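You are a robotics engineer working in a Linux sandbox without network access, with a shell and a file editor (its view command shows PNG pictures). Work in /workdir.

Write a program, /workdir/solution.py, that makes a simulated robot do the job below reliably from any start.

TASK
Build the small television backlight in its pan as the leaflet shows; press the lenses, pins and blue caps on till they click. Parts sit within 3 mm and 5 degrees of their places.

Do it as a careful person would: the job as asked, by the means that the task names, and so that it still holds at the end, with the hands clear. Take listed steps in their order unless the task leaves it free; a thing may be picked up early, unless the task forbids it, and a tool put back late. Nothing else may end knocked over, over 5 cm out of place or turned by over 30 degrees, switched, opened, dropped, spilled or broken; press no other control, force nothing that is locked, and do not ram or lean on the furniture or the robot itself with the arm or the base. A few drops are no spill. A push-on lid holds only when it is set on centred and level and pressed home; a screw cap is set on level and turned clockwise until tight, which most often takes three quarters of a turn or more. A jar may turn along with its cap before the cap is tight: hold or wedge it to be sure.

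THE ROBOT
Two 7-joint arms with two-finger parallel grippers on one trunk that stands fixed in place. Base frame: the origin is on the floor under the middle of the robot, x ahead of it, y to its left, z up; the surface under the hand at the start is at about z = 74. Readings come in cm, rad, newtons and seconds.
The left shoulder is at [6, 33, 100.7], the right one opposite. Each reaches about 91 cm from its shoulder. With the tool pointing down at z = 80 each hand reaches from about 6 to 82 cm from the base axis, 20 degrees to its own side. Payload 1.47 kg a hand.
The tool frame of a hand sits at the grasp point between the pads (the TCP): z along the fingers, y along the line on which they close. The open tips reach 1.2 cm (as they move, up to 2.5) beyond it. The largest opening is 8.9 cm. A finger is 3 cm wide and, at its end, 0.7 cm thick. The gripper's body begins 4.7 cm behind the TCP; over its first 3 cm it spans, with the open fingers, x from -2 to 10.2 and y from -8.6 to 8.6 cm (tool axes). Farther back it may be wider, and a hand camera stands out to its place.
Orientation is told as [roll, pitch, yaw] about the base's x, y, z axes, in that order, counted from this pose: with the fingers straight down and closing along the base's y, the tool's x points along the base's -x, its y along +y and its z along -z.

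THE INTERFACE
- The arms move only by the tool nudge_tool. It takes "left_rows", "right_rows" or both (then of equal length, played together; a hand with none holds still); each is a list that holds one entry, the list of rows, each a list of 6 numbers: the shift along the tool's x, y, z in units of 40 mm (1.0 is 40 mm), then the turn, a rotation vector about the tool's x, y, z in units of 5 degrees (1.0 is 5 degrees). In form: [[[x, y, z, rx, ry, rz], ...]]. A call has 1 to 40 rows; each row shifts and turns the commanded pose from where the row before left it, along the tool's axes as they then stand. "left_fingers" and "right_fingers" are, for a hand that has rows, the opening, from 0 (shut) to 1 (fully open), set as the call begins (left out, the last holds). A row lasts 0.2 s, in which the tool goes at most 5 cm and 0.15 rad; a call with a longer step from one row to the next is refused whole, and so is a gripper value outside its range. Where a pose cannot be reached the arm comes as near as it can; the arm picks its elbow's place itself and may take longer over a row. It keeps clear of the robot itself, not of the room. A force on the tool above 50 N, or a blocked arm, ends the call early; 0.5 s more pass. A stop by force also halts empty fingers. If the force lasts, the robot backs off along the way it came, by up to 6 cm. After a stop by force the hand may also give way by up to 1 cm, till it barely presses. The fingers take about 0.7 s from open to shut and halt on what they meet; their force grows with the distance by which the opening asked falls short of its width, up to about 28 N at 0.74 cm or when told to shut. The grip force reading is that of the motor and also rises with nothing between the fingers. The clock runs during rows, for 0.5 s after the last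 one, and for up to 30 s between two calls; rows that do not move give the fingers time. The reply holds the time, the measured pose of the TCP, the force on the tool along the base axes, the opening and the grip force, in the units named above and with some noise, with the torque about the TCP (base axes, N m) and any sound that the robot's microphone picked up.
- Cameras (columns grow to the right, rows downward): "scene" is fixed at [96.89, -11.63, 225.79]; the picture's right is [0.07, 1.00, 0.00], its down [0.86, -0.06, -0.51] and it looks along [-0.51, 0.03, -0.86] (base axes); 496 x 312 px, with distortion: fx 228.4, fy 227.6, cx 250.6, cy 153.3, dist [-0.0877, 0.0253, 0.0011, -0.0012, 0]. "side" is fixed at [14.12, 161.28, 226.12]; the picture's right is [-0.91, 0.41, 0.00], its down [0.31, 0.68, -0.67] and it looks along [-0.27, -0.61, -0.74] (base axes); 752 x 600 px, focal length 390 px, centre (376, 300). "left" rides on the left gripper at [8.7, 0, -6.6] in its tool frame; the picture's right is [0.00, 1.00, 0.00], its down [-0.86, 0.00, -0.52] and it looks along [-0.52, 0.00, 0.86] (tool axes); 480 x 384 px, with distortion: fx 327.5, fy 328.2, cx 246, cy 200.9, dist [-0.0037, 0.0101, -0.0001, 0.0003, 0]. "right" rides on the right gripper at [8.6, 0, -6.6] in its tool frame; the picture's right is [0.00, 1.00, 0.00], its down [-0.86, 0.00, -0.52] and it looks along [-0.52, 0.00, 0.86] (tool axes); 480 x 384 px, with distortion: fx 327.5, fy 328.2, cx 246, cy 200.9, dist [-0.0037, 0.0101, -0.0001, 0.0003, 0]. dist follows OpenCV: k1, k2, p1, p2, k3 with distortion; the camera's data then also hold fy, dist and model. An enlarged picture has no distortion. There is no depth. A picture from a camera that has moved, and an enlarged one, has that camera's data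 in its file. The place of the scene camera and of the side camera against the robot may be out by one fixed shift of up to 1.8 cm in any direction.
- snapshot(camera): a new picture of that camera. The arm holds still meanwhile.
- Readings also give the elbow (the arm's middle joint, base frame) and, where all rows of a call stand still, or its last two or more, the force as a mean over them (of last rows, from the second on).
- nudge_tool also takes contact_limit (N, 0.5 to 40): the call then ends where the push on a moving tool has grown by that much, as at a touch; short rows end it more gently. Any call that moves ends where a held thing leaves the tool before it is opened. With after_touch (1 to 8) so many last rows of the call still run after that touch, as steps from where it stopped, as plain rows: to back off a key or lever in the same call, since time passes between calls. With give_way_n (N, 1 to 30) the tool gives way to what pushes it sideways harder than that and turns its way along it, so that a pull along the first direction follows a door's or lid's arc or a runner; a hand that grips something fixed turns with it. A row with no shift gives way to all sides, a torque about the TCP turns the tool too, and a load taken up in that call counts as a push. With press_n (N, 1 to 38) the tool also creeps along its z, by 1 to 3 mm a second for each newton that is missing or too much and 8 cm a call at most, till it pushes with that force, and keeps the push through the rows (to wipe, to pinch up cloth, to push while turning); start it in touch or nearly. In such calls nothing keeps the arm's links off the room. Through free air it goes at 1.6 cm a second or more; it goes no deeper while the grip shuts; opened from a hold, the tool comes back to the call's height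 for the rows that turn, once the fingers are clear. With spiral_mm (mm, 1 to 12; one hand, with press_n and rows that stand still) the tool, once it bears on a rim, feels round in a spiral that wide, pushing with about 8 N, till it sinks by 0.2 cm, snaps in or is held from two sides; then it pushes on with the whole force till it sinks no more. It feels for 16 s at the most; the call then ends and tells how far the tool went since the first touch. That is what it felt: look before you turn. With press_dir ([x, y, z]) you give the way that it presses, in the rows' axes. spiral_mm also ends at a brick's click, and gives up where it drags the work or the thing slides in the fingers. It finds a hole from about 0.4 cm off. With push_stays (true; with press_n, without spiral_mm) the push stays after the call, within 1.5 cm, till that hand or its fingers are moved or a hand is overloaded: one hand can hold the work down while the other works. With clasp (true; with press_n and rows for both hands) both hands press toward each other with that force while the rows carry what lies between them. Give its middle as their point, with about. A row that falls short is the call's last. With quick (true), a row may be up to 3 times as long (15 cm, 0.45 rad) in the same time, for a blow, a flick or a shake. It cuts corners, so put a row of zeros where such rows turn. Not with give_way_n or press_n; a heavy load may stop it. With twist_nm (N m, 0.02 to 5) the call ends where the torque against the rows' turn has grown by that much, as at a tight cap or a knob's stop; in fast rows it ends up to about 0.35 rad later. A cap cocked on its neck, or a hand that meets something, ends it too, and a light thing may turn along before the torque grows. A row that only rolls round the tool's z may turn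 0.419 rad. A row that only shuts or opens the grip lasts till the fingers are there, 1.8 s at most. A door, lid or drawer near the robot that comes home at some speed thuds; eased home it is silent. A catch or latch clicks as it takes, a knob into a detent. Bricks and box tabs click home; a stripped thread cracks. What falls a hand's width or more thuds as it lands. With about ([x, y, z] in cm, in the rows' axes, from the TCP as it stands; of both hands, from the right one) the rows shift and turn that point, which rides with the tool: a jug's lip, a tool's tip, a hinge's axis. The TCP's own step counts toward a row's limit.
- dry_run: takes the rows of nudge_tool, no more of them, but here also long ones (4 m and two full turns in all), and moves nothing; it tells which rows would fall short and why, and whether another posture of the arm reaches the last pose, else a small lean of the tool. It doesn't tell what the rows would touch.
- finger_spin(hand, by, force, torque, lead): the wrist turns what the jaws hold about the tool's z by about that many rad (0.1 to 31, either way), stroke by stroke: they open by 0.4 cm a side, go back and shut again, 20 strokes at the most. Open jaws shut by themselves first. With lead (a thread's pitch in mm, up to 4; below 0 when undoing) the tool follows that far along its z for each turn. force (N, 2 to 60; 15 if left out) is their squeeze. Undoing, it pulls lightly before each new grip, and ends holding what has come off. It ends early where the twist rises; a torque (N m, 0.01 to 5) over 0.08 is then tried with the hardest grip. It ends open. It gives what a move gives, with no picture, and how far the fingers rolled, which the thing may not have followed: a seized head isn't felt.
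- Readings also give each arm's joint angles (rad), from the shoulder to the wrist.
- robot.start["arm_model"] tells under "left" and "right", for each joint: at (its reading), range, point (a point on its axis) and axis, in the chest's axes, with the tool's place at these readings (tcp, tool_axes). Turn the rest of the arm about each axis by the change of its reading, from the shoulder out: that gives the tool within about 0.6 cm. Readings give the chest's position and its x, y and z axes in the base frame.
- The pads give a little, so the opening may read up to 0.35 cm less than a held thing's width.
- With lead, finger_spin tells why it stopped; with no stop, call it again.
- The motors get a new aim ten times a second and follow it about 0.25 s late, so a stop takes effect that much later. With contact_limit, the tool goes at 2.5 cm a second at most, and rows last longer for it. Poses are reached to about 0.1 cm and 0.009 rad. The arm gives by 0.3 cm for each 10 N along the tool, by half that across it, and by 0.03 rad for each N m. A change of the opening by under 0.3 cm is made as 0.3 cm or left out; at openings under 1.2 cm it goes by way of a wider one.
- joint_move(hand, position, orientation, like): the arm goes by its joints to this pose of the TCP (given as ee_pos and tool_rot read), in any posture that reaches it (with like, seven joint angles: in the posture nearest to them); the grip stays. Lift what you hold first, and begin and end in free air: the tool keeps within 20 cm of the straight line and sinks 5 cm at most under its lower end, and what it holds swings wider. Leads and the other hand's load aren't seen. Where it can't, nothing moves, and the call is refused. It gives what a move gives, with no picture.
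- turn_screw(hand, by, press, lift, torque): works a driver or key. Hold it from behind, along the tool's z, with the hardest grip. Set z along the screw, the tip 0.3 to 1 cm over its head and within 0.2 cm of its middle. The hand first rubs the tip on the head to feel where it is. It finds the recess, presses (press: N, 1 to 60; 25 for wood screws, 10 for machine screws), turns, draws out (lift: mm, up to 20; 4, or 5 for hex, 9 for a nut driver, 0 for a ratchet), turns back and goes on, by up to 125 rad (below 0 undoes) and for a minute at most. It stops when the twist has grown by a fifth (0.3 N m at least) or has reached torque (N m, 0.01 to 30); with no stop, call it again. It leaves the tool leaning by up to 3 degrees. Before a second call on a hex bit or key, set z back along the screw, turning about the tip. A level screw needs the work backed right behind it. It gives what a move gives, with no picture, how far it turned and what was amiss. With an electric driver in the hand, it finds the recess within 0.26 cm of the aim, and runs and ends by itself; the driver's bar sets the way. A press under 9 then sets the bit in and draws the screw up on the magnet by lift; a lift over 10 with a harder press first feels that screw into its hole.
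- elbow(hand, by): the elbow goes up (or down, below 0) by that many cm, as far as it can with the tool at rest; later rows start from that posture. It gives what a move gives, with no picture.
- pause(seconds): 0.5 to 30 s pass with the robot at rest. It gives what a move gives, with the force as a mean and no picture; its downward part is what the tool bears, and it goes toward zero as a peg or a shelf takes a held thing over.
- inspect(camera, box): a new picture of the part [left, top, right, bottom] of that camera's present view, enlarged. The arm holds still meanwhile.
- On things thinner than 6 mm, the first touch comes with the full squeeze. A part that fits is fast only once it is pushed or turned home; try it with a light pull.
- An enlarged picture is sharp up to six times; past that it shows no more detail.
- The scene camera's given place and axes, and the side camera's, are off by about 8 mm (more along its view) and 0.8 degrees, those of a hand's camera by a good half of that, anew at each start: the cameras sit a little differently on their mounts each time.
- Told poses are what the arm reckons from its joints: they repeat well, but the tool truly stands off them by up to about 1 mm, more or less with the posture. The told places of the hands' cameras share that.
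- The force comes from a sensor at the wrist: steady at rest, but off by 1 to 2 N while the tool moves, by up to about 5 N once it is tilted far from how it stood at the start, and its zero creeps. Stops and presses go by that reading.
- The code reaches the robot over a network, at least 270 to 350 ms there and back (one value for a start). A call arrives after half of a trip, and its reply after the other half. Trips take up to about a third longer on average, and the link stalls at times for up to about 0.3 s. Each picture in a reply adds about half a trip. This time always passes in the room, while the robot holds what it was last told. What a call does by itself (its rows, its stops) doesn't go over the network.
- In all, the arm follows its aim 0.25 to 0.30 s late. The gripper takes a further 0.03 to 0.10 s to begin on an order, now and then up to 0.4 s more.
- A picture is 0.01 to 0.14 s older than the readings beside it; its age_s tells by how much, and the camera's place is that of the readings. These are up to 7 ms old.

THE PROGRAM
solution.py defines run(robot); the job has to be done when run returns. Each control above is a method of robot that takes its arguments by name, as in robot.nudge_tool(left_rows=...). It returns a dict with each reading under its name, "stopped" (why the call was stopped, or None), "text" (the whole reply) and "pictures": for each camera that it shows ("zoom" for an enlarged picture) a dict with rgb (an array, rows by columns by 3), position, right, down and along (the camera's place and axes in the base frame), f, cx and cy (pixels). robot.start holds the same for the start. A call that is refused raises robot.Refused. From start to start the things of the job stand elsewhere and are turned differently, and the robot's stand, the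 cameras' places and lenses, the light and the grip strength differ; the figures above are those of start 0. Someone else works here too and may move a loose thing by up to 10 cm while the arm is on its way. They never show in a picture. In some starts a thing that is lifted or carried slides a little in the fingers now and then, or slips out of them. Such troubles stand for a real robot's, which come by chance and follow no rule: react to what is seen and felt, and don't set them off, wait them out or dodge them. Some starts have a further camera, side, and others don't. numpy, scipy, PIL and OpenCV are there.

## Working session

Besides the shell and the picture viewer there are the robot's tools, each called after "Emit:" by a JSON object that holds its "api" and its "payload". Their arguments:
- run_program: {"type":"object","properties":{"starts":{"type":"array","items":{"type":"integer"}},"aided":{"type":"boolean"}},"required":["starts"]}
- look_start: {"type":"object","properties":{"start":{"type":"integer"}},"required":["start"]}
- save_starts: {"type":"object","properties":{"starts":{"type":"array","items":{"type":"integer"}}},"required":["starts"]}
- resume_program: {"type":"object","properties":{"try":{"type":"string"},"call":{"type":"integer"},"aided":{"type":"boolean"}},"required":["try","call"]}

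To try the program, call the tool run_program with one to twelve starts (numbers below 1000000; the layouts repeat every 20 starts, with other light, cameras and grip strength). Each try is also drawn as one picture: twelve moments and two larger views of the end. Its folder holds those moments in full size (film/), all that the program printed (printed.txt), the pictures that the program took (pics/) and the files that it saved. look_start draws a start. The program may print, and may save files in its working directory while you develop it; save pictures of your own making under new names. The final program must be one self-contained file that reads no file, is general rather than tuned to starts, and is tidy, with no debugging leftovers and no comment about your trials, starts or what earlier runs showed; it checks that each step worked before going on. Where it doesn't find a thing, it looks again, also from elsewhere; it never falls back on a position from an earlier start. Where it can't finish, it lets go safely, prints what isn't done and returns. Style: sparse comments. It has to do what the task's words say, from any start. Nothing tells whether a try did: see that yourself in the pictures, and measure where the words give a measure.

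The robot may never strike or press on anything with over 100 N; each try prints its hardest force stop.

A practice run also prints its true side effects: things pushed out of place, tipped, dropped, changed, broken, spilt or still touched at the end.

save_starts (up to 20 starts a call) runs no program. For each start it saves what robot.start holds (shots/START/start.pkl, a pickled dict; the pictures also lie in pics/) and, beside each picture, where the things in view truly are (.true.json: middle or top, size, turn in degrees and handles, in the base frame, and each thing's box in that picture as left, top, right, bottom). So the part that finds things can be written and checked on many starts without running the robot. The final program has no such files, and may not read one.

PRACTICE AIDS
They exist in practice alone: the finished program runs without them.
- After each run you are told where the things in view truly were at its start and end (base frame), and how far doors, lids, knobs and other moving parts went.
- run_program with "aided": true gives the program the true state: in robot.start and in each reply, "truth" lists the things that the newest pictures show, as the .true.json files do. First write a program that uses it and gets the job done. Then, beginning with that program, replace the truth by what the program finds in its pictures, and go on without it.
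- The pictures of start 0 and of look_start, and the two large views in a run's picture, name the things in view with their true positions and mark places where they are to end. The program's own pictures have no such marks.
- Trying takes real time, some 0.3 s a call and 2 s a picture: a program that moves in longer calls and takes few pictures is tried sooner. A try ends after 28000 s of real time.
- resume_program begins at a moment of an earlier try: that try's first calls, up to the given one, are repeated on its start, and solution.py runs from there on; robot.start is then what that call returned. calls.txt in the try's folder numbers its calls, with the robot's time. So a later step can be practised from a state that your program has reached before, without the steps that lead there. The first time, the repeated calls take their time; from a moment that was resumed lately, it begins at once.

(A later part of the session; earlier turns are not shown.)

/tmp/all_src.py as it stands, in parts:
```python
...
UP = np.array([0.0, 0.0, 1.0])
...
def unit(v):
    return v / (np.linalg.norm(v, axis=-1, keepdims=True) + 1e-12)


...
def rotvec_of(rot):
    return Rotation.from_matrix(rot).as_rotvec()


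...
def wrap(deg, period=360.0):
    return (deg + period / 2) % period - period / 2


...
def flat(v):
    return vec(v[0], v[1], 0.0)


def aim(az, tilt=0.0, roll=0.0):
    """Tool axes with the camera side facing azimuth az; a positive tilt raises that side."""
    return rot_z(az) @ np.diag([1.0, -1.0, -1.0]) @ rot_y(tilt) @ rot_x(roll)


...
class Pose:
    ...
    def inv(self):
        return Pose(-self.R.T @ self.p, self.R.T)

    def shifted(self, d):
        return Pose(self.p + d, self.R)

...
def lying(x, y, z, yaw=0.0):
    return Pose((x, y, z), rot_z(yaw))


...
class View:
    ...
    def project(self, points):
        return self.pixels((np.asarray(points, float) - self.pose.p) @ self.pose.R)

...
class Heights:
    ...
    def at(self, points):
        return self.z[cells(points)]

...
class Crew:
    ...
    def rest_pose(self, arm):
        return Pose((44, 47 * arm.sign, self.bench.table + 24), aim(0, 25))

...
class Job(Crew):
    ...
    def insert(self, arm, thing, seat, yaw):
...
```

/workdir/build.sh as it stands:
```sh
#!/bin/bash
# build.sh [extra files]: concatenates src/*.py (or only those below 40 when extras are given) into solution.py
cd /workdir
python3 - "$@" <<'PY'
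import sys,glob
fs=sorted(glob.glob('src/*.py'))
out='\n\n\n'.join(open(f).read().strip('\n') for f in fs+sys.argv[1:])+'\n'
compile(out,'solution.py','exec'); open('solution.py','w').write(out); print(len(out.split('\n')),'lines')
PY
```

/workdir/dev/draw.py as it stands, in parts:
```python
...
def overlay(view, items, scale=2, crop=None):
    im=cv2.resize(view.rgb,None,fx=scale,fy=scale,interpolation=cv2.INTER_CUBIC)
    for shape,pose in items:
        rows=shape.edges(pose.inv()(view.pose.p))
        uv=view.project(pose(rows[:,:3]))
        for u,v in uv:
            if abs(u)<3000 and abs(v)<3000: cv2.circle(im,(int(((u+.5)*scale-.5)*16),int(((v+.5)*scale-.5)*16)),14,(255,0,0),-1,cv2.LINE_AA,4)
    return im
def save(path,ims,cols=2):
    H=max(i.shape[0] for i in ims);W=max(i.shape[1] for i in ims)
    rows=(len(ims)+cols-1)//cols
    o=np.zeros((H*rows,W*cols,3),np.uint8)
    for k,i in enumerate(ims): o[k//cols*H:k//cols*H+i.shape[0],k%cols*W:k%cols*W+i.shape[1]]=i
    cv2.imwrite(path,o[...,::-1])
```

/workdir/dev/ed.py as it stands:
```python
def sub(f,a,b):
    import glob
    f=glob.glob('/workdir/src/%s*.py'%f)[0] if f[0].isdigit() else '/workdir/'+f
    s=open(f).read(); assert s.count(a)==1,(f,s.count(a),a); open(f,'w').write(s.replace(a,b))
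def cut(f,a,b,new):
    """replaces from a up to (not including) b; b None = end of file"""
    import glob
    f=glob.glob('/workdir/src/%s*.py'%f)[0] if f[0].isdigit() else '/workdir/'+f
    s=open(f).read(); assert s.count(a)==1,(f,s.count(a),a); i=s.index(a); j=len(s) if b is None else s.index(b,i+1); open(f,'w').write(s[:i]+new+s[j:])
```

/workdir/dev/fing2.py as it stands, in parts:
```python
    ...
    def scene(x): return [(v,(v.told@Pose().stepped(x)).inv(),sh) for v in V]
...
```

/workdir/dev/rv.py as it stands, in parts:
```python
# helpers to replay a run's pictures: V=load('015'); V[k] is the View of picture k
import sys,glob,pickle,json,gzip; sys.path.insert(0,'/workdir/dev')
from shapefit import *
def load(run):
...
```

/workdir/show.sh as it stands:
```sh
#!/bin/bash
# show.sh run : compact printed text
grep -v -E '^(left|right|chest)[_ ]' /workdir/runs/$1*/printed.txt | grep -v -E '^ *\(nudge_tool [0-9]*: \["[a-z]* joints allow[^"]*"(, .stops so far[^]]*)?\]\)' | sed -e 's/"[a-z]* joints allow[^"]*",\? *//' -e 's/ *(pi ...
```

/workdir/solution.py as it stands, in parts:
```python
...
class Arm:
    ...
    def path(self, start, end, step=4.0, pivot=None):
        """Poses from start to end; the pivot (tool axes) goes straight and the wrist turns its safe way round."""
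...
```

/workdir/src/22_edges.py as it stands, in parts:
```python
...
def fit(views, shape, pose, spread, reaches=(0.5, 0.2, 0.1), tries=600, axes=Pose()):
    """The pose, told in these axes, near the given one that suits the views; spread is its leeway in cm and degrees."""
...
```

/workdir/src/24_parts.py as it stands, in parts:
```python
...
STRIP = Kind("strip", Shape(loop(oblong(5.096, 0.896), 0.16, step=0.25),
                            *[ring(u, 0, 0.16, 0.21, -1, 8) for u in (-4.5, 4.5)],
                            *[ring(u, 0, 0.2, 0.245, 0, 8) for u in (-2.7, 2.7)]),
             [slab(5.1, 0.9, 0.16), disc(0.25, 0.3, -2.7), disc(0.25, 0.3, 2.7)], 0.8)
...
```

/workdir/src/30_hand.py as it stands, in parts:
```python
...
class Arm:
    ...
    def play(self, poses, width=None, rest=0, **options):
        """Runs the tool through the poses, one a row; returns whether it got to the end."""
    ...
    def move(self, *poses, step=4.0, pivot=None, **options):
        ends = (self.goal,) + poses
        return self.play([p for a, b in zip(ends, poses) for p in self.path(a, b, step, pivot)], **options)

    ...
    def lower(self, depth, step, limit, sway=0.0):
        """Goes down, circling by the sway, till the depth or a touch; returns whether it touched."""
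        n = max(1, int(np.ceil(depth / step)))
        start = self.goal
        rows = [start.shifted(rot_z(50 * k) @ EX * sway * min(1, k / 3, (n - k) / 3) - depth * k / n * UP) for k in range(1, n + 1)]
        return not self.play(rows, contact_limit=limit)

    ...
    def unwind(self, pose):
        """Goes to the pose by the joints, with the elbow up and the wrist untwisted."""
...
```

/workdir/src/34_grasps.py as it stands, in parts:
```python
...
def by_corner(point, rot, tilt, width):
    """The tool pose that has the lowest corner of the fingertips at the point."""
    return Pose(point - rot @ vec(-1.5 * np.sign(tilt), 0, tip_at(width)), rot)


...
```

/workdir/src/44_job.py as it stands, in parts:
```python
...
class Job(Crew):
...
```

```bash
cd /workdir && ./show.sh 016 | grep -v '^ settle' | sed -n 62,135p; ls -la --time-style=full-iso runs/016_start41/{solution.py,calls.txt,state_97.pkl,state_187.pkl} solution.py | awk '{print $7,$9}'
```

```text
 short -.03 width 1.75 [.7 . .2] [ .69 .64 .14 1.89 -.34 .2 .27]
#32 hold firm .96 [-.02 -.08 . ] .0 loose .96 [-.03 -.08 -.02] [. . .]
#33 #34 hold firm .68 [ . -. .] .0 loose .68 [-.01 -.01 -.02] [. . .]
 pan .80 [.08 .03 . ] .41 .06
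 seat .75 [-.01 -.03 . ]
 aim [18.13 24.81 -. ] [ .15 .74 .12 1.71 -.13 .26 .02]
 down .25 [.4 .2 1. ]
 (nudge_tool 208: ['heard: snap'])
 press -.2 [-17.4 -5.2 26.9] True [ .37 .16 -.2 ]
#35 ## checkpoint 211 cpu 5 {'lens': 3, 'reflector': 1, 'pin': 2, 'diffuser': 1, 'frame': 1, 'cap': 4}
#36 pick lens right fit 2.5 [53.76 15.66 78.47] [48. 25. .]
 short -.04 width 1.75 [1.5 .7 1.5] [ .76 .72 .04 1.74 -.01 .25 -.05]
#37 hold firm .96 [-.13 -.1 . ] .0 loose .96 [-.14 -.11 -.04] [. . .]
#38 #39 hold firm .96 [-. -. .] .0 loose .96 [.01 . .02] [. . .]
 pan .60 [-.15 -.68 .04] .22 .07
 seat .15 [-.02 -.03 . ]
 aim [18.93 24.98 -.11] [ .45 .64 -.08 1.88 .08 .18 -.01]
 down -.18 [.4 .2 .4]
 press -.33 [-10.5 -6.3 27.9] False [ .8 .03 -.33]
 (nudge_tool 233: ['the right tool went since the first touch: [-.65, .52, -.1]'])
 press -.43 [-5. -6.4 9.8] False [ .08 .56 -.43]
#40 hold firm .96 [-.02 -.01 . ] .0 loose .96 [-.01 -. .02] [. . .]
#41 #42 hold firm .95 [ . -. .] .0 loose .96 [.02 . .05] [. . .]
 pan .60 [-.05 -.48 .02] -.21 .06
 seat .06 [-.09 -.03 . ]
 aim [19.16 24.98 -.11] [ .23 .64 .12 1.88 -.34 .2 .29]
 down -.2 [.2 .3 .3]
 press -.61 [-15.1 -6.5 26.9] False [ .45 .1 -.61]
 (nudge_tool 246: ['the right tool went since the first touch: [.01, -1.04, .01]'])
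 press -.62 [ 4.1 -2.2 9.4] False [ .5 -.9 -.62]
#43 hold firm .84 [-.22 -.06 . ] .0 loose .93 [-.17 -.05 .12] [. . .]
#44 #45 hold firm .92 [ . -. .] .0 loose .96 [.04 .01 .1 ] [. . .]
 pan .59 [ .08 -.19 .02] -.31 .07
 seat .06 [-.2 -.09 . ]
 aim [18.95 24.98 -.11] [ .24 .65 .11 1.88 -.32 .18 .28]
 down -.18 [ .5 -.2 .5]
 press -.5 [-17.4 -6.9 25.9] False [ .2 .17 -.5 ]
 (nudge_tool 259: ['the right tool went since the first touch: [-.04, .87, .01]'])
 press -.51 [-1.5 1. 7.7] False [ .18 1.07 -.51]
#46 hold firm .93 [-.01 . . ] .0 loose .96 [.03 .01 .09] [. . .]
 set down [57.23 -8.12 77.02] [60. 25.38 .11] .45
 down [-.09 -.23 -.14] [1. .1 .4] [-.28 .63 .65 2.16 -.27 .15 -.56]
## checkpoint 267 cpu 6 {'lens': 3, 'reflector': 1, 'pin': 2, 'diffuser': 1, 'frame': 1, 'cap': 4}
#47 pick lens right fit 2.4 [53.7 19.58 78.43] [48. 25. .]
 short -.01 width 1.75 [.8 .1 . ] [ .65 .81 .2 1.59 -.35 .33 .23]
#48 hold firm .93 [-.08 -.08 . ] .0 loose .95 [-.07 -.07 .05] [. . .]
#49 #50 hold firm .93 [-. -. .] .0 loose .95 [.03 .01 .08] [. . .]
 pan .56 [ .16 -.48 .04] -1.15 .07
 seat .08 [-.08 -.18 . ]
 aim [18.18 25.1 .11] [ .27 .64 .07 1.89 -.22 .18 .21]
 down -.04 [.5 . .7]
 press -.55 [-9.3 -1.2 27.2] False [ .79 .66 -.55]
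 (nudge_tool 284: ['the right tool went since the first touch: [.34, -.93, .0]'])
 press -.6 [2.1 .2 6.2] False [ 1.11 -.28 -.6 ]
#51 hold firm .89 [-.07 -.03 . ] .0 loose .94 [-.02 -.01 .12] [. . .]
#52 #53 hold firm .88 [. . .] .0 loose .94 [.06 .02 .14] [. . .]
 pan .61 [.43 .42 .03] -.33 .07
 seat .06 [-.06 .11 . ]
 aim [17.02 25.1 .11] [ .22 .67 .12 1.85 -.37 .2 .35]
 down -.17 [ .7 . -.1]
 press -.47 [-11.2 -3.3 29.4] False [ .87 .43 -.47]
 (nudge_tool 297: ['the right tool went since the first touch: [-.49, 1.11, .01]'])
 press -.44 [.2 3.2 6.3] False [ .36 1.51 -.44]
#54 hold firm .94 [-.01 -.01 . ] .0 loose .95 [.01 . .05] [. . .]
#55 #56 hold firm .94 [ . -. .] .0 loose .95 [.03 . .06] [. . .]
 pan .58 [ .07 -.03 .04] -2.92 .08
 seat .11 [-.02 -.14 . ]
 aim [16.69 25.1 .11] [ .24 .68 .1 1.83 -.35 .21 .35]
 down .35 [.6 1.2 .7]
 press -.13 [-7.3 1. 25.5] False [ .89 .62 -.13]
 (nudge_tool 310: ['the right tool went since the first touch: [.21, 1.09, -.3]'])
 press -.45 [-8.3 1.5 10.4] False [ 1.15 1.8 -.45]
#57 hold firm .89 [-. -. .] .0 loose .90 [.01 . .04] [. . .]
 set down [ 63.15 -32.46 76.99] [30. 26.81 1.03] 1.90
00:00:00.000000000 runs/016_start41/calls.txt
22:34:37.945094005 runs/016_start41/solution.py
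22:41:01.848319989 runs/016_start41/state_187.pkl
22:37:35.676311293 runs/016_start41/state_97.pkl
22:33:46.382730524 solution.py
```

```bash
cd /workdir && ls -d --time-style=full-iso -l runs/* | awk '{print $7,$9}' | cut -c1-8,19- | tr '\n' ' '; python3 - <<'E'
import glob,os,re,numpy as np
for run in ('015','016'):
    d=glob.glob(f'/workdir/runs/{run}*')[0]
    calls={int(l.split()[0]):(float(l.split()[1]),l.split()[3]) for l in open(d+'/calls.txt') if l[0].isdigit()}
    st=sorted((int(re.findall(r'state_(\d+)',f)[0]),os.path.getmtime(f)) for f in glob.glob(d+'/state_*'))
    t0=os.path.getmtime(d+'/solution.py')
    print('\n',run,[(n,round(calls[n][0]),round(t-t0)) for n,t in st][:14],st[-1][1]-t0, os.path.getmtime(d+'/film.png')-t0)
    A=[];b=[]
    for (n,t),(m,u) in zip(st,st[1:]):
        A.append([calls[m][0]-calls[n][0],m-n,sum(calls[k][1] in('inspect','snapshot') for k in range(n+1,m+1))]); b.append(u-t)
    print(np.linalg.lstsq(np.array(A),np.array(b),rcond=None)[0])
    print([round(y/a[0],2) for a,y in zip(A,b)][:60])
E
```

```text
20:38:14 runs/002_start0 20:39:52 runs/003_start0 20:42:13 runs/004_start0 20:49:28 runs/005_start0 20:56:20 runs/006_start5 21:00:16 runs/007_start5 21:06:12 runs/008_start5 21:09:00 runs/009_start20 21:08:59 runs/009_start21 21:11:48 runs/010_start20 21:11:46 runs/010_start21 21:11:38 runs/010_start22 21:11:49 runs/010_start23 21:15:31 runs/011_start24 21:15:33 runs/011_start25 21:14:49 runs/011_start26 21:15:32 runs/011_start27 21:15:31 runs/011_start28 21:14:48 runs/011_start29 21:14:49 runs/011_start30 21:14:48 runs/011_start31 21:18:44 runs/012_start32 21:19:26 runs/012_start33 21:18:42 runs/012_start34 21:19:30 runs/012_start35 21:18:41 runs/012_start36 21:19:24 runs/012_start37 21:18:42 runs/012_start38 21:19:30 runs/012_start39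 21:36:40 runs/013_start14 21:43:27 runs/014_start14 22:28:50 runs/015_start41 01:53:38 runs/016_start41 
 015 [(59, 110, 142), (82, 152, 188), (105, 188, 233), (129, 229, 286), (152, 274, 341), (178, 319, 396), (204, 363, 450), (230, 408, 502), (254, 450, 556), (279, 494, 610)] 610.1367745399475 -1798150692.4315133
[ 0.94510727  0.54295423 -0.49411084]
[1.11, 1.25, 1.29, 1.21, 1.24, 1.23, 1.16, 1.26, 1.22]Traceback (most recent call last):
  File "<stdin>", line 7, in <module>
KeyError: 3183
```

```bash
cd /workdir
cat > dev/p_comp.py <<'E'
import pickle
np.set_printoptions(precision=2, suppress=True, linewidth=200)
def run(robot):
    job=Job(robot); log=[]
    for a in job.arms: a.unwind(job.rest_pose(a))
    pan=[t for t in robot.start["truth"] if "backlight pan" in t["name"]][0]
    m=[v for k,v in pan.items() if k in("middle","middle_cm","centre")][0]
    P=lying(m[0],m[1],74,[v for k,v in pan.items() if k.startswith("turn")][0])
    arm=job.arms[1]
    for az,tilt in ((0,0),(0,12),(0,25),(0,40),(0,-10),(90,25)):
        p=P((1.6,0,0.3)) if az==0 else P((3.2,2.8,.3))
        rot=aim(wrap(P.yaw+90,180)+az,tilt)
        tool=by_corner(p,rot,tilt,0.0); pt=tool.inv()(p)
        arm.move(tool.shifted(9*UP),width=0.0); arm.move(tool.shifted(.6*UP),step=1.5)
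        arm.play([],rest=2)
        e0=arm.at(pt)-arm.goal(pt); r0=rotvec_of(arm.at.R@arm.goal.R.T); f0=arm.force
        print("az",az,"tilt",tilt,arm.joints)
        for k in range(7):
            arm.play([arm.goal.shifted(-(.5 if k==0 else .2)*UP)],rest=2)
            e=arm.at(pt)-arm.goal(pt)-e0; r=rotvec_of(arm.at.R@arm.goal.R.T)-r0
            print("   ",e,np.degrees(r),arm.force-f0,arm.reply["right_ft_torque"])
            log.append((az,tilt,e,r,arm.force-f0,arm.reply["right_ft_torque"],arm.joints,arm.at.p,arm.at.R,pt))
            if arm.force[2]>22: break
        arm.move(tool.shifted(9*UP),step=1.5)
    pickle.dump((log,robot.start["arm_model"]),open("log.pkl","wb"))
    print(" "*2600)
E
python3 -c "
import json,glob
print(json.load(open(glob.glob('/workdir/shots/1/pics/*scene.true.json')[0]))[0])"; ./build.sh dev/p_comp.py
```

```text
1740 linesTraceback (most recent call last):
  File "<string>", line 3, in <module>
    print(json.load(open(glob.glob('/workdir/shots/1/pics/*scene.true.json')[0]))[0])
          ~~~~~~~~~~~~~~~~~~~~~~~~~~~~~~~~~~~~~~~~~~~~~~~~~~~~~~~~~~~~~~~~~~~~~~~^^^
KeyError: 0
```

```bash
cd /workdir && python3 -c "
import json,glob
print(str(json.load(open(glob.glob('/workdir/shots/1/pics/*scene.true.json')[0])))[:600])
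import pickle
L=pickle.load(open(glob.glob('/workdir/runs/010_start21')[0]+'/log.pkl','rb')); print(str(L['truth'])[:400])"
```

```text
{'time_s': 0.0, 'things': [{'name': 'small backlight pan', 'centre': [69.3, -16.1, 76.3], 'size': [22.6, 14.6, 4.7], 'yaw': 90.0, 'tilt': 0, 'foot_top_z': [74.0, 78.7], 'box': [106, 156, 141, 186]}, {'name': 'short light strip', 'centre': [72.3, 14.9, 75.2], 'size': [1.8, 10.2, 0.3], 'yaw': -35.0, 'tilt': 11, 'foot_top_z': [74.1, 76.2], 'box': [141, 195, 147, 207]}, {'name': 'short light strip', 'centre': [61.0, 9.1, 75.5], 'size': [1.8, 10.2, 0.3], 'yaw': 152.0, 'tilt': 15, 'foot_top_z': [74.1, 76.9], 'box': [151, 178, 156, 192]}, {'name': 'short light strip', 'centre': [49.5, -19.4, 75.8], '
[{'name': 'small backlight pan', 'centre': [69.3, -16.1, 76.3], 'size': [22.6, 14.6, 4.7], 'yaw': 90.0, 'tilt': 0, 'foot_top_z': [74.0, 78.7]}, {'name': 'short light strip', 'centre': [72.3, 14.9, 75.2], 'size': [1.8, 10.2, 0.3], 'yaw': -35.0, 'tilt': 11, 'foot_top_z': [74.1, 76.2]}, {'name': 'short light strip', 'centre': [61.0, 9.1, 75.5], 'size': [1.8, 10.2, 0.3], 'yaw': 152.0, 'tilt': 15, 'foo
```

```bash
cd /workdir && python3 - <<'E'
import sys; sys.path.insert(0,'/workdir/dev')
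from ed import *
cut('dev/p_comp.py','    pan=[t','    arm=job','''    T=robot.start["truth"]; T=T["things"] if isinstance(T,dict) else T
    pan=[t for t in T if "backlight pan" in t["name"]][0]
    P=lying(*pan["centre"][:2],74,pan["yaw"])
''')
E
./build.sh dev/p_comp.py
```

```text
1740 lines
```

Emit:
{"api": "run_program", "payload": {"starts": [21,28], "aided": true}}

```text
start 21: the program ran to its end; ended at 115 s after 68 calls; force stops 0; side effects: none; picture: runs/017_start21/film.png
truly, at the start (base frame, cm): small backlight pan middle [69.3, -16.1, 76.3], turned 90.0 degrees; short light strip middle [72.3, 14.9, 75.2], turned -35.0 degrees; short light strip middle [61.0, 9.1, 75.5], turned 152.0 degrees; short light strip middle [49.5, -19.4, 75.8], turned -33.0 degrees; small white reflector middle [69.0, 13.1, 74.9], turned 179.0 degrees; small diffuser middle [73.1, -48.8, 76.1], turned -84.0 degrees; black panel frame middle [54.7, -47.7, 74.4], turned -94.0 degrees; round lens middle [48.6, 19.5, 75.8], turned -90.0 degrees; round lens middle [48.6, 15.5, 75.8], turned -90.0 degrees; round lens middle [48.6, 11.5, 75.8], turned -90.0 degrees; round lens middle [53.6, 19.5, 75.8], turned -90.0 degrees; round lens middle [53.6, 15.5, 75.8], turned -90.0 degrees; round lens middle [53.6, 11.5, 75.8], turned -90.0 degrees; support pin middle [59.9, -1.0, 74.5], turned -132.0 degrees; support pin middle [59.3, 21.5, 74.5], turned 159.0 degrees; blue push cap middle [43.4, 22.6, 74.6], turned 40.0 degrees
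truly, at the end (base frame, cm): small backlight pan middle [69.3, -16.1, 76.3], turned 90.0 degrees; short light strip middle [72.3, 14.9, 75.2], turned -35.0 degrees; short light strip middle [61.0, 9.1, 75.5], turned 152.0 degrees; short light strip middle [49.5, -19.4, 75.8], turned -33.0 degrees; small white reflector middle [69.0, 13.1, 74.9], turned 179.0 degrees; small diffuser middle [73.1, -48.8, 76.1], turned -84.0 degrees; black panel frame middle [54.7, -47.7, 74.4], turned -94.0 degrees; round lens middle [48.6, 19.5, 75.8], turned -90.0 degrees; round lens middle [48.6, 15.5, 75.8], turned -90.0 degrees; round lens middle [48.6, 11.5, 75.8], turned -90.0 degrees; round lens middle [53.6, 19.5, 75.8], turned -90.0 degrees; round lens middle [53.6, 15.5, 75.8], turned -90.0 degrees; round lens middle [53.6, 11.5, 75.8], turned -90.0 degrees; support pin middle [59.9, -1.0, 74.5], turned -132.0 degrees; support pin middle [59.3, 21.5, 74.5], turned 159.0 degrees; blue push cap middle [43.4, 22.6, 74.6], turned 40.0 degrees

start 28: the program ran to its end; ended at 118 s after 68 calls; force stops 0; side effects: none; picture: runs/017_start28/film.png
truly, at the start (base frame, cm): small backlight pan middle [74.8, -23.0, 76.3], turned -89.0 degrees; short light strip middle [63.1, -17.3, 75.4], turned 171.0 degrees; short light strip middle [67.0, -53.2, 74.7], turned -45.0 degrees; short light strip middle [65.4, -56.6, 74.6], turned 81.0 degrees; small white reflector middle [80.4, 0.7, 74.9], turned -97.0 degrees; small diffuser middle [83.7, -53.1, 76.1], turned -84.0 degrees; black panel frame middle [64.2, -53.4, 74.4], turned -84.0 degrees; round lens middle [58.6, 14.5, 75.8], turned -90.0 degrees; round lens middle [58.6, 10.5, 75.8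], turned -90.0 degrees; round lens middle [58.6, 6.5, 75.8], turned -90.0 degrees; round lens middle [63.6, 14.5, 75.8], turned -90.0 degrees; round lens middle [63.6, 10.5, 75.8], turned -90.0 degrees; round lens middle [63.6, 6.5, 75.8], turned -90.0 degrees; support pin middle [75.6, 18.7, 74.5], turned -178.0 degrees; support pin middle [70.5, 12.0, 74.5], turned -78.0 degrees; blue push cap middle [52.5, -9.4, 74.6], turned 132.0 degrees
truly, at the end (base frame, cm): small backlight pan middle [74.8, -23.0, 76.3], turned -89.0 degrees; short light strip middle [63.1, -17.3, 75.4], turned 171.0 degrees; short light strip middle [67.0, -53.2, 74.7], turned -45.0 degrees; short light strip middle [65.4, -56.6, 74.6], turned 81.0 degrees; small white reflector middle [80.4, 0.7, 74.9], turned -97.0 degrees; small diffuser middle [83.7, -53.1, 76.1], turned -84.0 degrees; black panel frame middle [64.2, -53.4, 74.4], turned -84.0 degrees; round lens middle [58.6, 14.5, 75.8], turned -90.0 degrees; round lens middle [58.6, 10.5, 75.8], turned -90.0 degrees; round lens middle [58.6, 6.5, 75.8], turned -90.0 degrees; round lens middle [63.6, 14.5, 75.8], turned -90.0 degrees; round lens middle [63.6, 10.5, 75.8], turned -90.0 degrees; round lens middle [63.6, 6.5, 75.8], turned -90.0 degrees; support pin middle [75.6, 18.7, 74.5], turned -178.0 degrees; support pin middle [70.5, 12.0, 74.5], turned -78.0 degrees; blue push cap middle [52.5, -9.4, 74.6], turned 132.0 degrees
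```

```bash
cd /workdir; ./show.sh 017_start21; ./show.sh 017_start28 | awk '/^az/{print last; print} {last=$0} END{}' 
```

```text
az 0 tilt 0 [ .06 .91 .34 1.3 -.33 .99 .46]
 [.04 . .07] [. . .] [-.2 -.1 1.5] [-.01, .05, .01]
 [.04 . .26] [. . .] [-2.3 -1.1 5.1] [.01, .08, .03]
 [.04 . .46] [. . .] [-4.2 -1.7 8.2] [-.02, .12, .02]
 [.04 . .66] [. . .] [-6.3 -2.4 11.4] [-.04, .15, .0]
 [ .04 -. .86] [-. .11 . ] [-8.2 -3. 14.2] [-.05, .21, .01]
 [ .04 -. 1.06] [-. .11 . ] [-10.1 -3.8 17.5] [-.05, .25, .02]
 [.04 .01 1.26] [-. .11 . ] [-11.9 -4.5 20.4] [-.07, .31, .01]
az 0 tilt 12 [ .05 .81 .3 1.53 -.44 .68 .57]
 [. .02 .13] [. . .] [ . -.5 2.3] [.08, .04, .02]
 [. .02 .32] [. . .] [-1.7 -1. 5.7] [.03, .1, .01]
 [-. .02 .52] [-. .06 . ] [-3.4 -1.7 8.8] [.03, .2, .02]
 [.01 .02 .72] [-. .06 . ] [-5.4 -2.5 11.7] [.02, .26, .02]
 [.01 .02 .92] [-.06 .06 -.01] [-7.1 -3.1 14.5] [.0, .34, .02]
 [. .02 1.11] [-.06 .17 -.01] [-9.1 -3.7 17.6] [-.04, .42, .02]
 [. .02 1.31] [-.06 .17 -.01] [-10.7 -4.5 20.4] [-.03, .49, .04]
az 0 tilt 25 [ .14 .7 .14 1.77 -.68 .31 .85]
 [ .01 -.01 .12] [ . -. .11] [-1.3 -.5 2.9] [-.01, .04, -.01]
 [ .01 -.01 .32] [ . -.06 .11] [-2.4 -.7 5.1] [-.02, .1, .0]
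 [ .01 -.01 .52] [ . -.06 .11] [-4.1 -1.4 8. ] [-.03, .14, .0]
 [ .01 -.01 .72] [ . -.06 .11] [-6. -2.2 11.1] [-.04, .18, .02]
 [ .01 -.01 .92] [ . -.06 .11] [-7.5 -2.7 14. ] [-.07, .25, .02]
 [ .01 -. 1.11] [ . -.06 .11] [-9.1 -3.5 17. ] [-.07, .32, .02]
 [ .01 -. 1.31] [ . -.06 .11] [-10.7 -4.1 19.9] [-.11, .39, .01]
az 0 tilt 40 [ .66 .76 -.54 1.8 -1.39 -.13 1.8 ]
 [-. -.03 .11] [ . -.11 .06] [-.4 -.3 2.6] [.01, .02, .0]
 [ . -.03 .31] [ .04 -.23 -.02] [-1.4 -.4 5.5] [.0, .02, -.02]
 [-.01 -.03 .51] [ .09 -.29 .02] [-2.4 -.8 9. ] [-.01, .05, -.01]
 [-. -.02 .71] [ .18 -.4 .09] [-3.7 -.7 12.1] [-.02, .08, -.02]
 [-. -.02 .91] [ .13 -.52 -.06] [-5.2 -1.1 14.7] [-.02, .06, -.02]
 [ . -.03 1.1 ] [ .22 -.63 .01] [-6.2 -1.3 18.4] [-.02, .13, -.01]
 [ .01 -.03 1.31] [ .22 -.74 .01] [-7.4 -1.7 21.5] [-.04, .14, -.02]
az 0 tilt -10 [ .09 1.03 .35 1.03 -.26 1.28 .39]
 [ .01 -.02 .02] [. . .] [-.8 -.1 1.6] [-.01, -.08, .0]
 [ .01 -.02 .22] [ . -.06 -. ] [-2.3 -.6 4.1] [-.02, -.05, -.01]
 [ .01 -.02 .42] [-. -.06 -.11] [-4.3 -1.4 7.4] [-.03, -.03, .01]
 [ .01 -.02 .61] [-. -.06 -.11] [-6.5 -1.9 10.5] [-.08, -.04, -.02]
 [ .02 -.01 .81] [ .06 -.17 -.07] [-8.5 -2.6 13.9] [-.1, .0, -.01]
 [ .02 -.01 1.01] [ .06 -.17 -.07] [-10.7 -3.3 17.1] [-.13, .02, .0]
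 [ .02 -.01 1.21] [ .06 -.17 -.07] [-12.7 -4.3 20.4] [-.09, .04, -.04]
az 90 tilt 25 [-.43 .98 .83 1.59 -.34 .75 -1.22]
 [ .05 -.04 -.01] [. . .] [ .2 -.4 1. ] [-.04, -.02, -.01]
 [ .05 -.05 .18] [-.11 -. . ] [-.9 -.9 3.7] [-.07, .04, -.02]
 [ .05 -.05 .38] [-.11 -. . ] [-3. -1.7 7. ] [-.12, .05, -.03]
 [ .05 -.05 .58] [-.11 -.1 .07] [-2.5 -2.2 9.5] [-.12, .05, -.01]
 [ .05 -.05 .78] [-.11 -. . ] [-6.4 -3.3 13.8] [-.18, .16, -.03]
 [ .06 -.05 .98] [-.11 -.1 .07] [-6.1 -3.7 16.3] [-.22, .17, -.02]
 [ .06 -.05 1.18] [-.23 -.1 .07] [-7.8 -4.4 19.5] [-.24, .2, -.03]
 

az 0 tilt 0 [-. 1.05 .23 1.02 -.23 1.1 .2 ]
 [ .02 -.01 1.29] [-. .11 -.11] [-11.8 -2. 19.8] [-.05, .33, .01]
az 0 tilt 12 [-.04 .9 .23 1.34 -.3 .71 .27]
 [. .01 1.33] [-.01 .4 .06] [-13.9 -1.9 18.3] [-.05, .53, .01]
az 0 tilt 25 [ .01 .79 .12 1.64 -.38 .31 .4 ]
 [-.01 -.03 1.41] [ . -.11 .11] [-11.3 -1.7 18. ] [-.06, .41, .0]
az 0 tilt 40 [ .28 .79 -.26 1.83 -.53 -.18 .7 ]
 [.01 .01 1.31] [ .14 -.51 -. ] [-9. -.2 18.4] [-.05, .19, -.02]
az 0 tilt -10 [ .04 1.23 .23 .65 -.21 1.41 .17]
 [.05 .01 1.1 ] [-.06 -.17 -.05] [-12.1 -1.7 16.6] [-.05, .15, .0]
az 90 tilt 25 [-.28 1.27 .64 .79 -.19 1.15 -1.58]
```

```bash
cd /workdir && python3 - <<'E'
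import sys; sys.path.insert(0,'/workdir/dev')
from ed import *
cut('dev/p_comp.py','    for az,tilt in',None,'''    for az,tilt in ((0,25),(0,5),(90,25)):
        p=P((1.6,0,0.3)) if az==0 else P((3.2,2.8,.3))
        rot=aim(wrap(P.yaw+90,180)+az,tilt)
        tool=by_corner(p,rot,tilt,0.0); pt=tool.inv()(p)
        arm.move(tool.shifted(9*UP),width=0.0); out=unit(flat(p-arm.shoulder))
        print("az",az,"tilt",tilt,arm.joints)
        def show(tag):
            print("   ",tag,arm.at(pt)-a0(pt),np.degrees(rotvec_of(arm.at.R@a0.R.T)),arm.force-f0,arm.reply["time"]-t0)
        for mode in ("r.3","r.6","d.3","d.6","g"):
            arm.goal=arm.at; arm.move(tool.shifted(.6*UP),step=1.5); f0=arm.force
            arm.lower(1.0,.1,2.0); a0=arm.at; t0=arm.reply["time"]
            if mode[0]=="r":
                for k in range(2):
                    arm.play([arm.goal.shifted(-j*.3*(UP+float(mode[1:])*out)) for j in (1,2)],rest=1); show(mode)
                arm.play([arm.goal.shifted(-.2*out)],rest=1); show("  in .2")
                arm.play([arm.goal.shifted(.2*np.cross(UP,out))],rest=1); show("  side .2")
                arm.move(tool.shifted(.6*UP))
            elif mode[0]=="d":
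                arm.play([],rest=8,press_n=25,press_dir=(unit(-UP-float(mode[1:])*out)@arm.goal.R).tolist()); show(mode)
                arm.play([],rest=2); show("  after")
            else:
                arm.play([],rest=8,press_n=25,give_way_n=2,press_dir=(-UP@arm.goal.R).tolist()); show(mode)
        arm.move(tool.shifted(9*UP),step=1.5)
    print(" "*2600)
''')
E
./build.sh dev/p_comp.py
```

```text
1747 lines
```

Emit:
{"api": "run_program", "payload": {"starts": [28], "aided": true}}

```text
start 28: the program ran to its end; ended at 144 s after 83 calls; force stops 0; side effects: none; picture: runs/018_start28/film.png
truly, at the start (base frame, cm): small backlight pan middle [74.8, -23.0, 76.3], turned -89.0 degrees; short light strip middle [63.1, -17.3, 75.4], turned 171.0 degrees; short light strip middle [67.0, -53.2, 74.7], turned -45.0 degrees; short light strip middle [65.4, -56.6, 74.6], turned 81.0 degrees; small white reflector middle [80.4, 0.7, 74.9], turned -97.0 degrees; small diffuser middle [83.7, -53.1, 76.1], turned -84.0 degrees; black panel frame middle [64.2, -53.4, 74.4], turned -84.0 degrees; round lens middle [58.6, 14.5, 75.8], turned -90.0 degrees; round lens middle [58.6, 10.5, 75.8], turned -90.0 degrees; round lens middle [58.6, 6.5, 75.8], turned -90.0 degrees; round lens middle [63.6, 14.5, 75.8], turned -90.0 degrees; round lens middle [63.6, 10.5, 75.8], turned -90.0 degrees; round lens middle [63.6, 6.5, 75.8], turned -90.0 degrees; support pin middle [75.6, 18.7, 74.5], turned -178.0 degrees; support pin middle [70.5, 12.0, 74.5], turned -78.0 degrees; blue push cap middle [52.5, -9.4, 74.6], turned 132.0 degrees
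truly, at the end (base frame, cm): small backlight pan middle [74.4, -22.9, 76.3], turned -91.0 degrees; short light strip middle [63.1, -17.3, 75.4], turned 171.0 degrees; short light strip middle [67.0, -53.2, 74.7], turned -45.0 degrees; short light strip middle [65.4, -56.6, 74.6], turned 81.0 degrees; small white reflector middle [80.4, 0.7, 74.9], turned -97.0 degrees; small diffuser middle [83.7, -53.1, 76.1], turned -84.0 degrees; black panel frame middle [64.2, -53.4, 74.4], turned -84.0 degrees; round lens middle [58.6, 14.5, 75.8], turned -90.0 degrees; round lens middle [58.6, 10.5, 75.8], turned -90.0 degrees; round lens middle [58.6, 6.5, 75.8], turned -90.0 degrees; round lens middle [63.6, 14.5, 75.8], turned -90.0 degrees; round lens middle [63.6, 10.5, 75.8], turned -90.0 degrees; round lens middle [63.6, 6.5, 75.8], turned -90.0 degrees; support pin middle [75.6, 18.7, 74.5], turned -178.0 degrees; support pin middle [70.5, 12.0, 74.5], turned -78.0 degrees; blue push cap middle [52.5, -9.4, 74.6], turned 132.0 degrees
```

```bash
cd /workdir; ./show.sh 018
```

```text
az 0 tilt 25 [-.01 .63 .16 1.65 -.3 .45 .32]
 r.3 [ .01 .02 -.01] [ .11 -.28 .05] [-2.4 -.4 6.7] 1.59
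 r.3 [ .02 .02 -.01] [ .12 -.8 .05] [-1.9 -.8 13. ] 3.09
 in .2 [ .02 .01 -.01] [ .23 -1.2 .1 ] [ 2.7 -.1 11. ] 4.39
 side .2 [ .02 .01 -.01] [ .03 -1.2 . ] [ 2.9 -1.6 11. ] 5.69
 r.6 [-.01 .01 -. ] [ .22 -.68 .04] [3.8 .8 5.5] 1.5
 r.6 [.02 .02 .03] [ .23 -1.43 .04] [ 5.3 .8 10.3] 3.09
 in .2 [-.05 . .02] [ .28 -1.6 .01] [8.1 1.6 9.4] 4.39
 side .2 [-.14 .01 .02] [ .13 -1.6 -.06] [ 8.2 -.4 9.4] 5.69
 d.3 [-.01 .01 -.03] [ .18 -1.66 -.38] [-5.8 -.5 27.4] 2.5
 after [ . . -.03] [ .18 -1.66 -.38] [-5.6 -.6 27.2] 3.79
 d.6 [.01 . .01] [ .2 -2.69 -.04] [10.3 . 1.4] 2.60
 after [.01 . .01] [ .2 -2.69 -.04] [10.2 .1 1.4] 3.89
 g [-.01 -.01 -.01] [ .01 -.69 -. ] [-15.3 -1.9 7.3] 2.39
az 0 tilt 5 [ .02 .94 .19 1.03 -.17 1.13 .18]
 r.3 [ .01 -. -. ] [-.05 -.17 -. ] [-1.6 . 6.8] 1.5
 r.3 [ .02 . -.01] [ .07 -.57 .01] [-1.7 . 13.3] 3.0
 in .2 [ .01 . -.01] [ .07 -.86 .01] [ 2.7 -.2 11.5] 4.29
 side .2 [ .01 -. -.01] [-.04 -.86 -.01] [ 2. -1.1 11.7] 5.5
 r.6 [-.03 -.01 -.01] [ .4 -.28 .04] [3.7 .9 5.4] 1.5
 r.6 [-.06 .01 . ] [ .41 -.85 .04] [ 6.5 .8 10.1] 3.0
 in .2 [-.2 -.01 -.02] [ .41 -1.08 .04] [8.2 .9 9.4] 4.29
 side .2 [-.22 -.02 -.02] [ .3 -.97 .03] [ 7.5 -.1 9.7] 5.5
 d.3 [-. -. -.01] [-.09 -1.03 -.07] [-4.8 -.9 27.7] 2.5
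 after [ .01 -. -.01] [-.09 -1.03 -.07] [-5. -.9 28. ] 3.79
 d.6 [-.01 .01 .01] [ .37 -2.4 .1 ] [10.3 2. .5] 2.5
 after [-.01 .01 .01] [ .37 -2.4 .1 ] [10.3 2.1 .5] 3.79
 g [ .02 -. -.02] [.21 .86 .02] [-15.5 -2.4 8.4] 2.40
az 90 tilt 25 [-.24 1.23 .62 .65 -.15 1.36 -1.55]
 r.3 [ .01 . -.01] [ . -.26 -.01] [-2.3 -.4 7.3] 1.5
 r.3 [ . -. -.01] [ .13 -.67 -.03] [-1.6 .2 13.3] 3.09
 in .2 [ . -. -.01] [ .19 -1.03 -.08] [ 4.1 1.2 11.4] 4.29
 side .2 [ .01 -. -.01] [-.04 -1.14 -.24] [ 4.7 -.8 11.2] 5.59
 r.6 [-.05 -.02 -.03] [ .13 -.67 -.14] [2.9 .6 5.7] 1.5
 r.6 [-.06 -.03 -.03] [ .31 -1.4 -.14] [ 8.4 2.3 10.4] 3.0
 in .2 [-.19 -.04 -.01] [ .2 -1.5 -.19] [ 8.8 1.8 10.4] 4.29
 side .2 [-.2 -.05 -.02] [ .09 -1.45 -.28] [ 8. .2 10.6] 5.59
 d.3 [ .01 .03 -.01] [ .31 -1.34 -.12] [-2.9 1. 27. ] 2.5
 after [ .01 .03 -.01] [ .31 -1.34 -.12] [-2.9 1.2 27. ] 3.90
 d.6 [-.01 .01 -.02] [ .46 -2.38 -.32] [12. 2.3 .5] 2.5
 after [-.01 .01 -.02] [ .46 -2.38 -.32] [12. 2.5 .7] 3.79
 g [-. -. -.01] [ .12 -.78 -.25] [-6.4 -2.2 4.6] 2.5
 
```

```bash
cd /workdir
cat > /tmp/t.py <<'E'
import sys; sys.path.insert(0,'/workdir/dev')
from rv import *
V=load('016')
s=pickle.load(gzip.open(V.dir+'/state_97.pkl'))
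P=[Pose(*t[1]) for t in s['things'] if t[0]=='strip' and t[2]][0]
ims=[]
for k in (7,8):
    f=fit([V[k]],STRIP.shape,P,(.2,.2,.0,0,0,1),(0.4,.2,.1)); print(f.p-P.p,f.score)
    g=fit([V[k]],STRIP.shape,P,(.2,.2,.3,3,3,1),(0.4,.2,.1)); print(g.p-P.p,g.score,g.axis)
    uv=V[k].project(f(STRIP.hull)); im=overlay(V[k],[(STRIP.shape,f)],4); a=np.maximum(0,(uv.min(0)*4-40)).astype(int); b=(uv.max(0)*4+40).astype(int)
    ims.append(np.rot90(im[a[1]:b[1],a[0]:b[0]]))
save('/workdir/out/m.png',ims,1)
E
python3 /tmp/t.py
```

```text
[0.005 0.004 0.   ] 0.6535885573897341
[-0.025  0.015 -0.263] 0.7061015156590698 [0.042 0.    0.999]
[0.019 0.04  0.   ] 0.7193755170664533
[-0.048  0.039 -0.254] 0.7482011818941272 [0.028 0.    1.   ]
```

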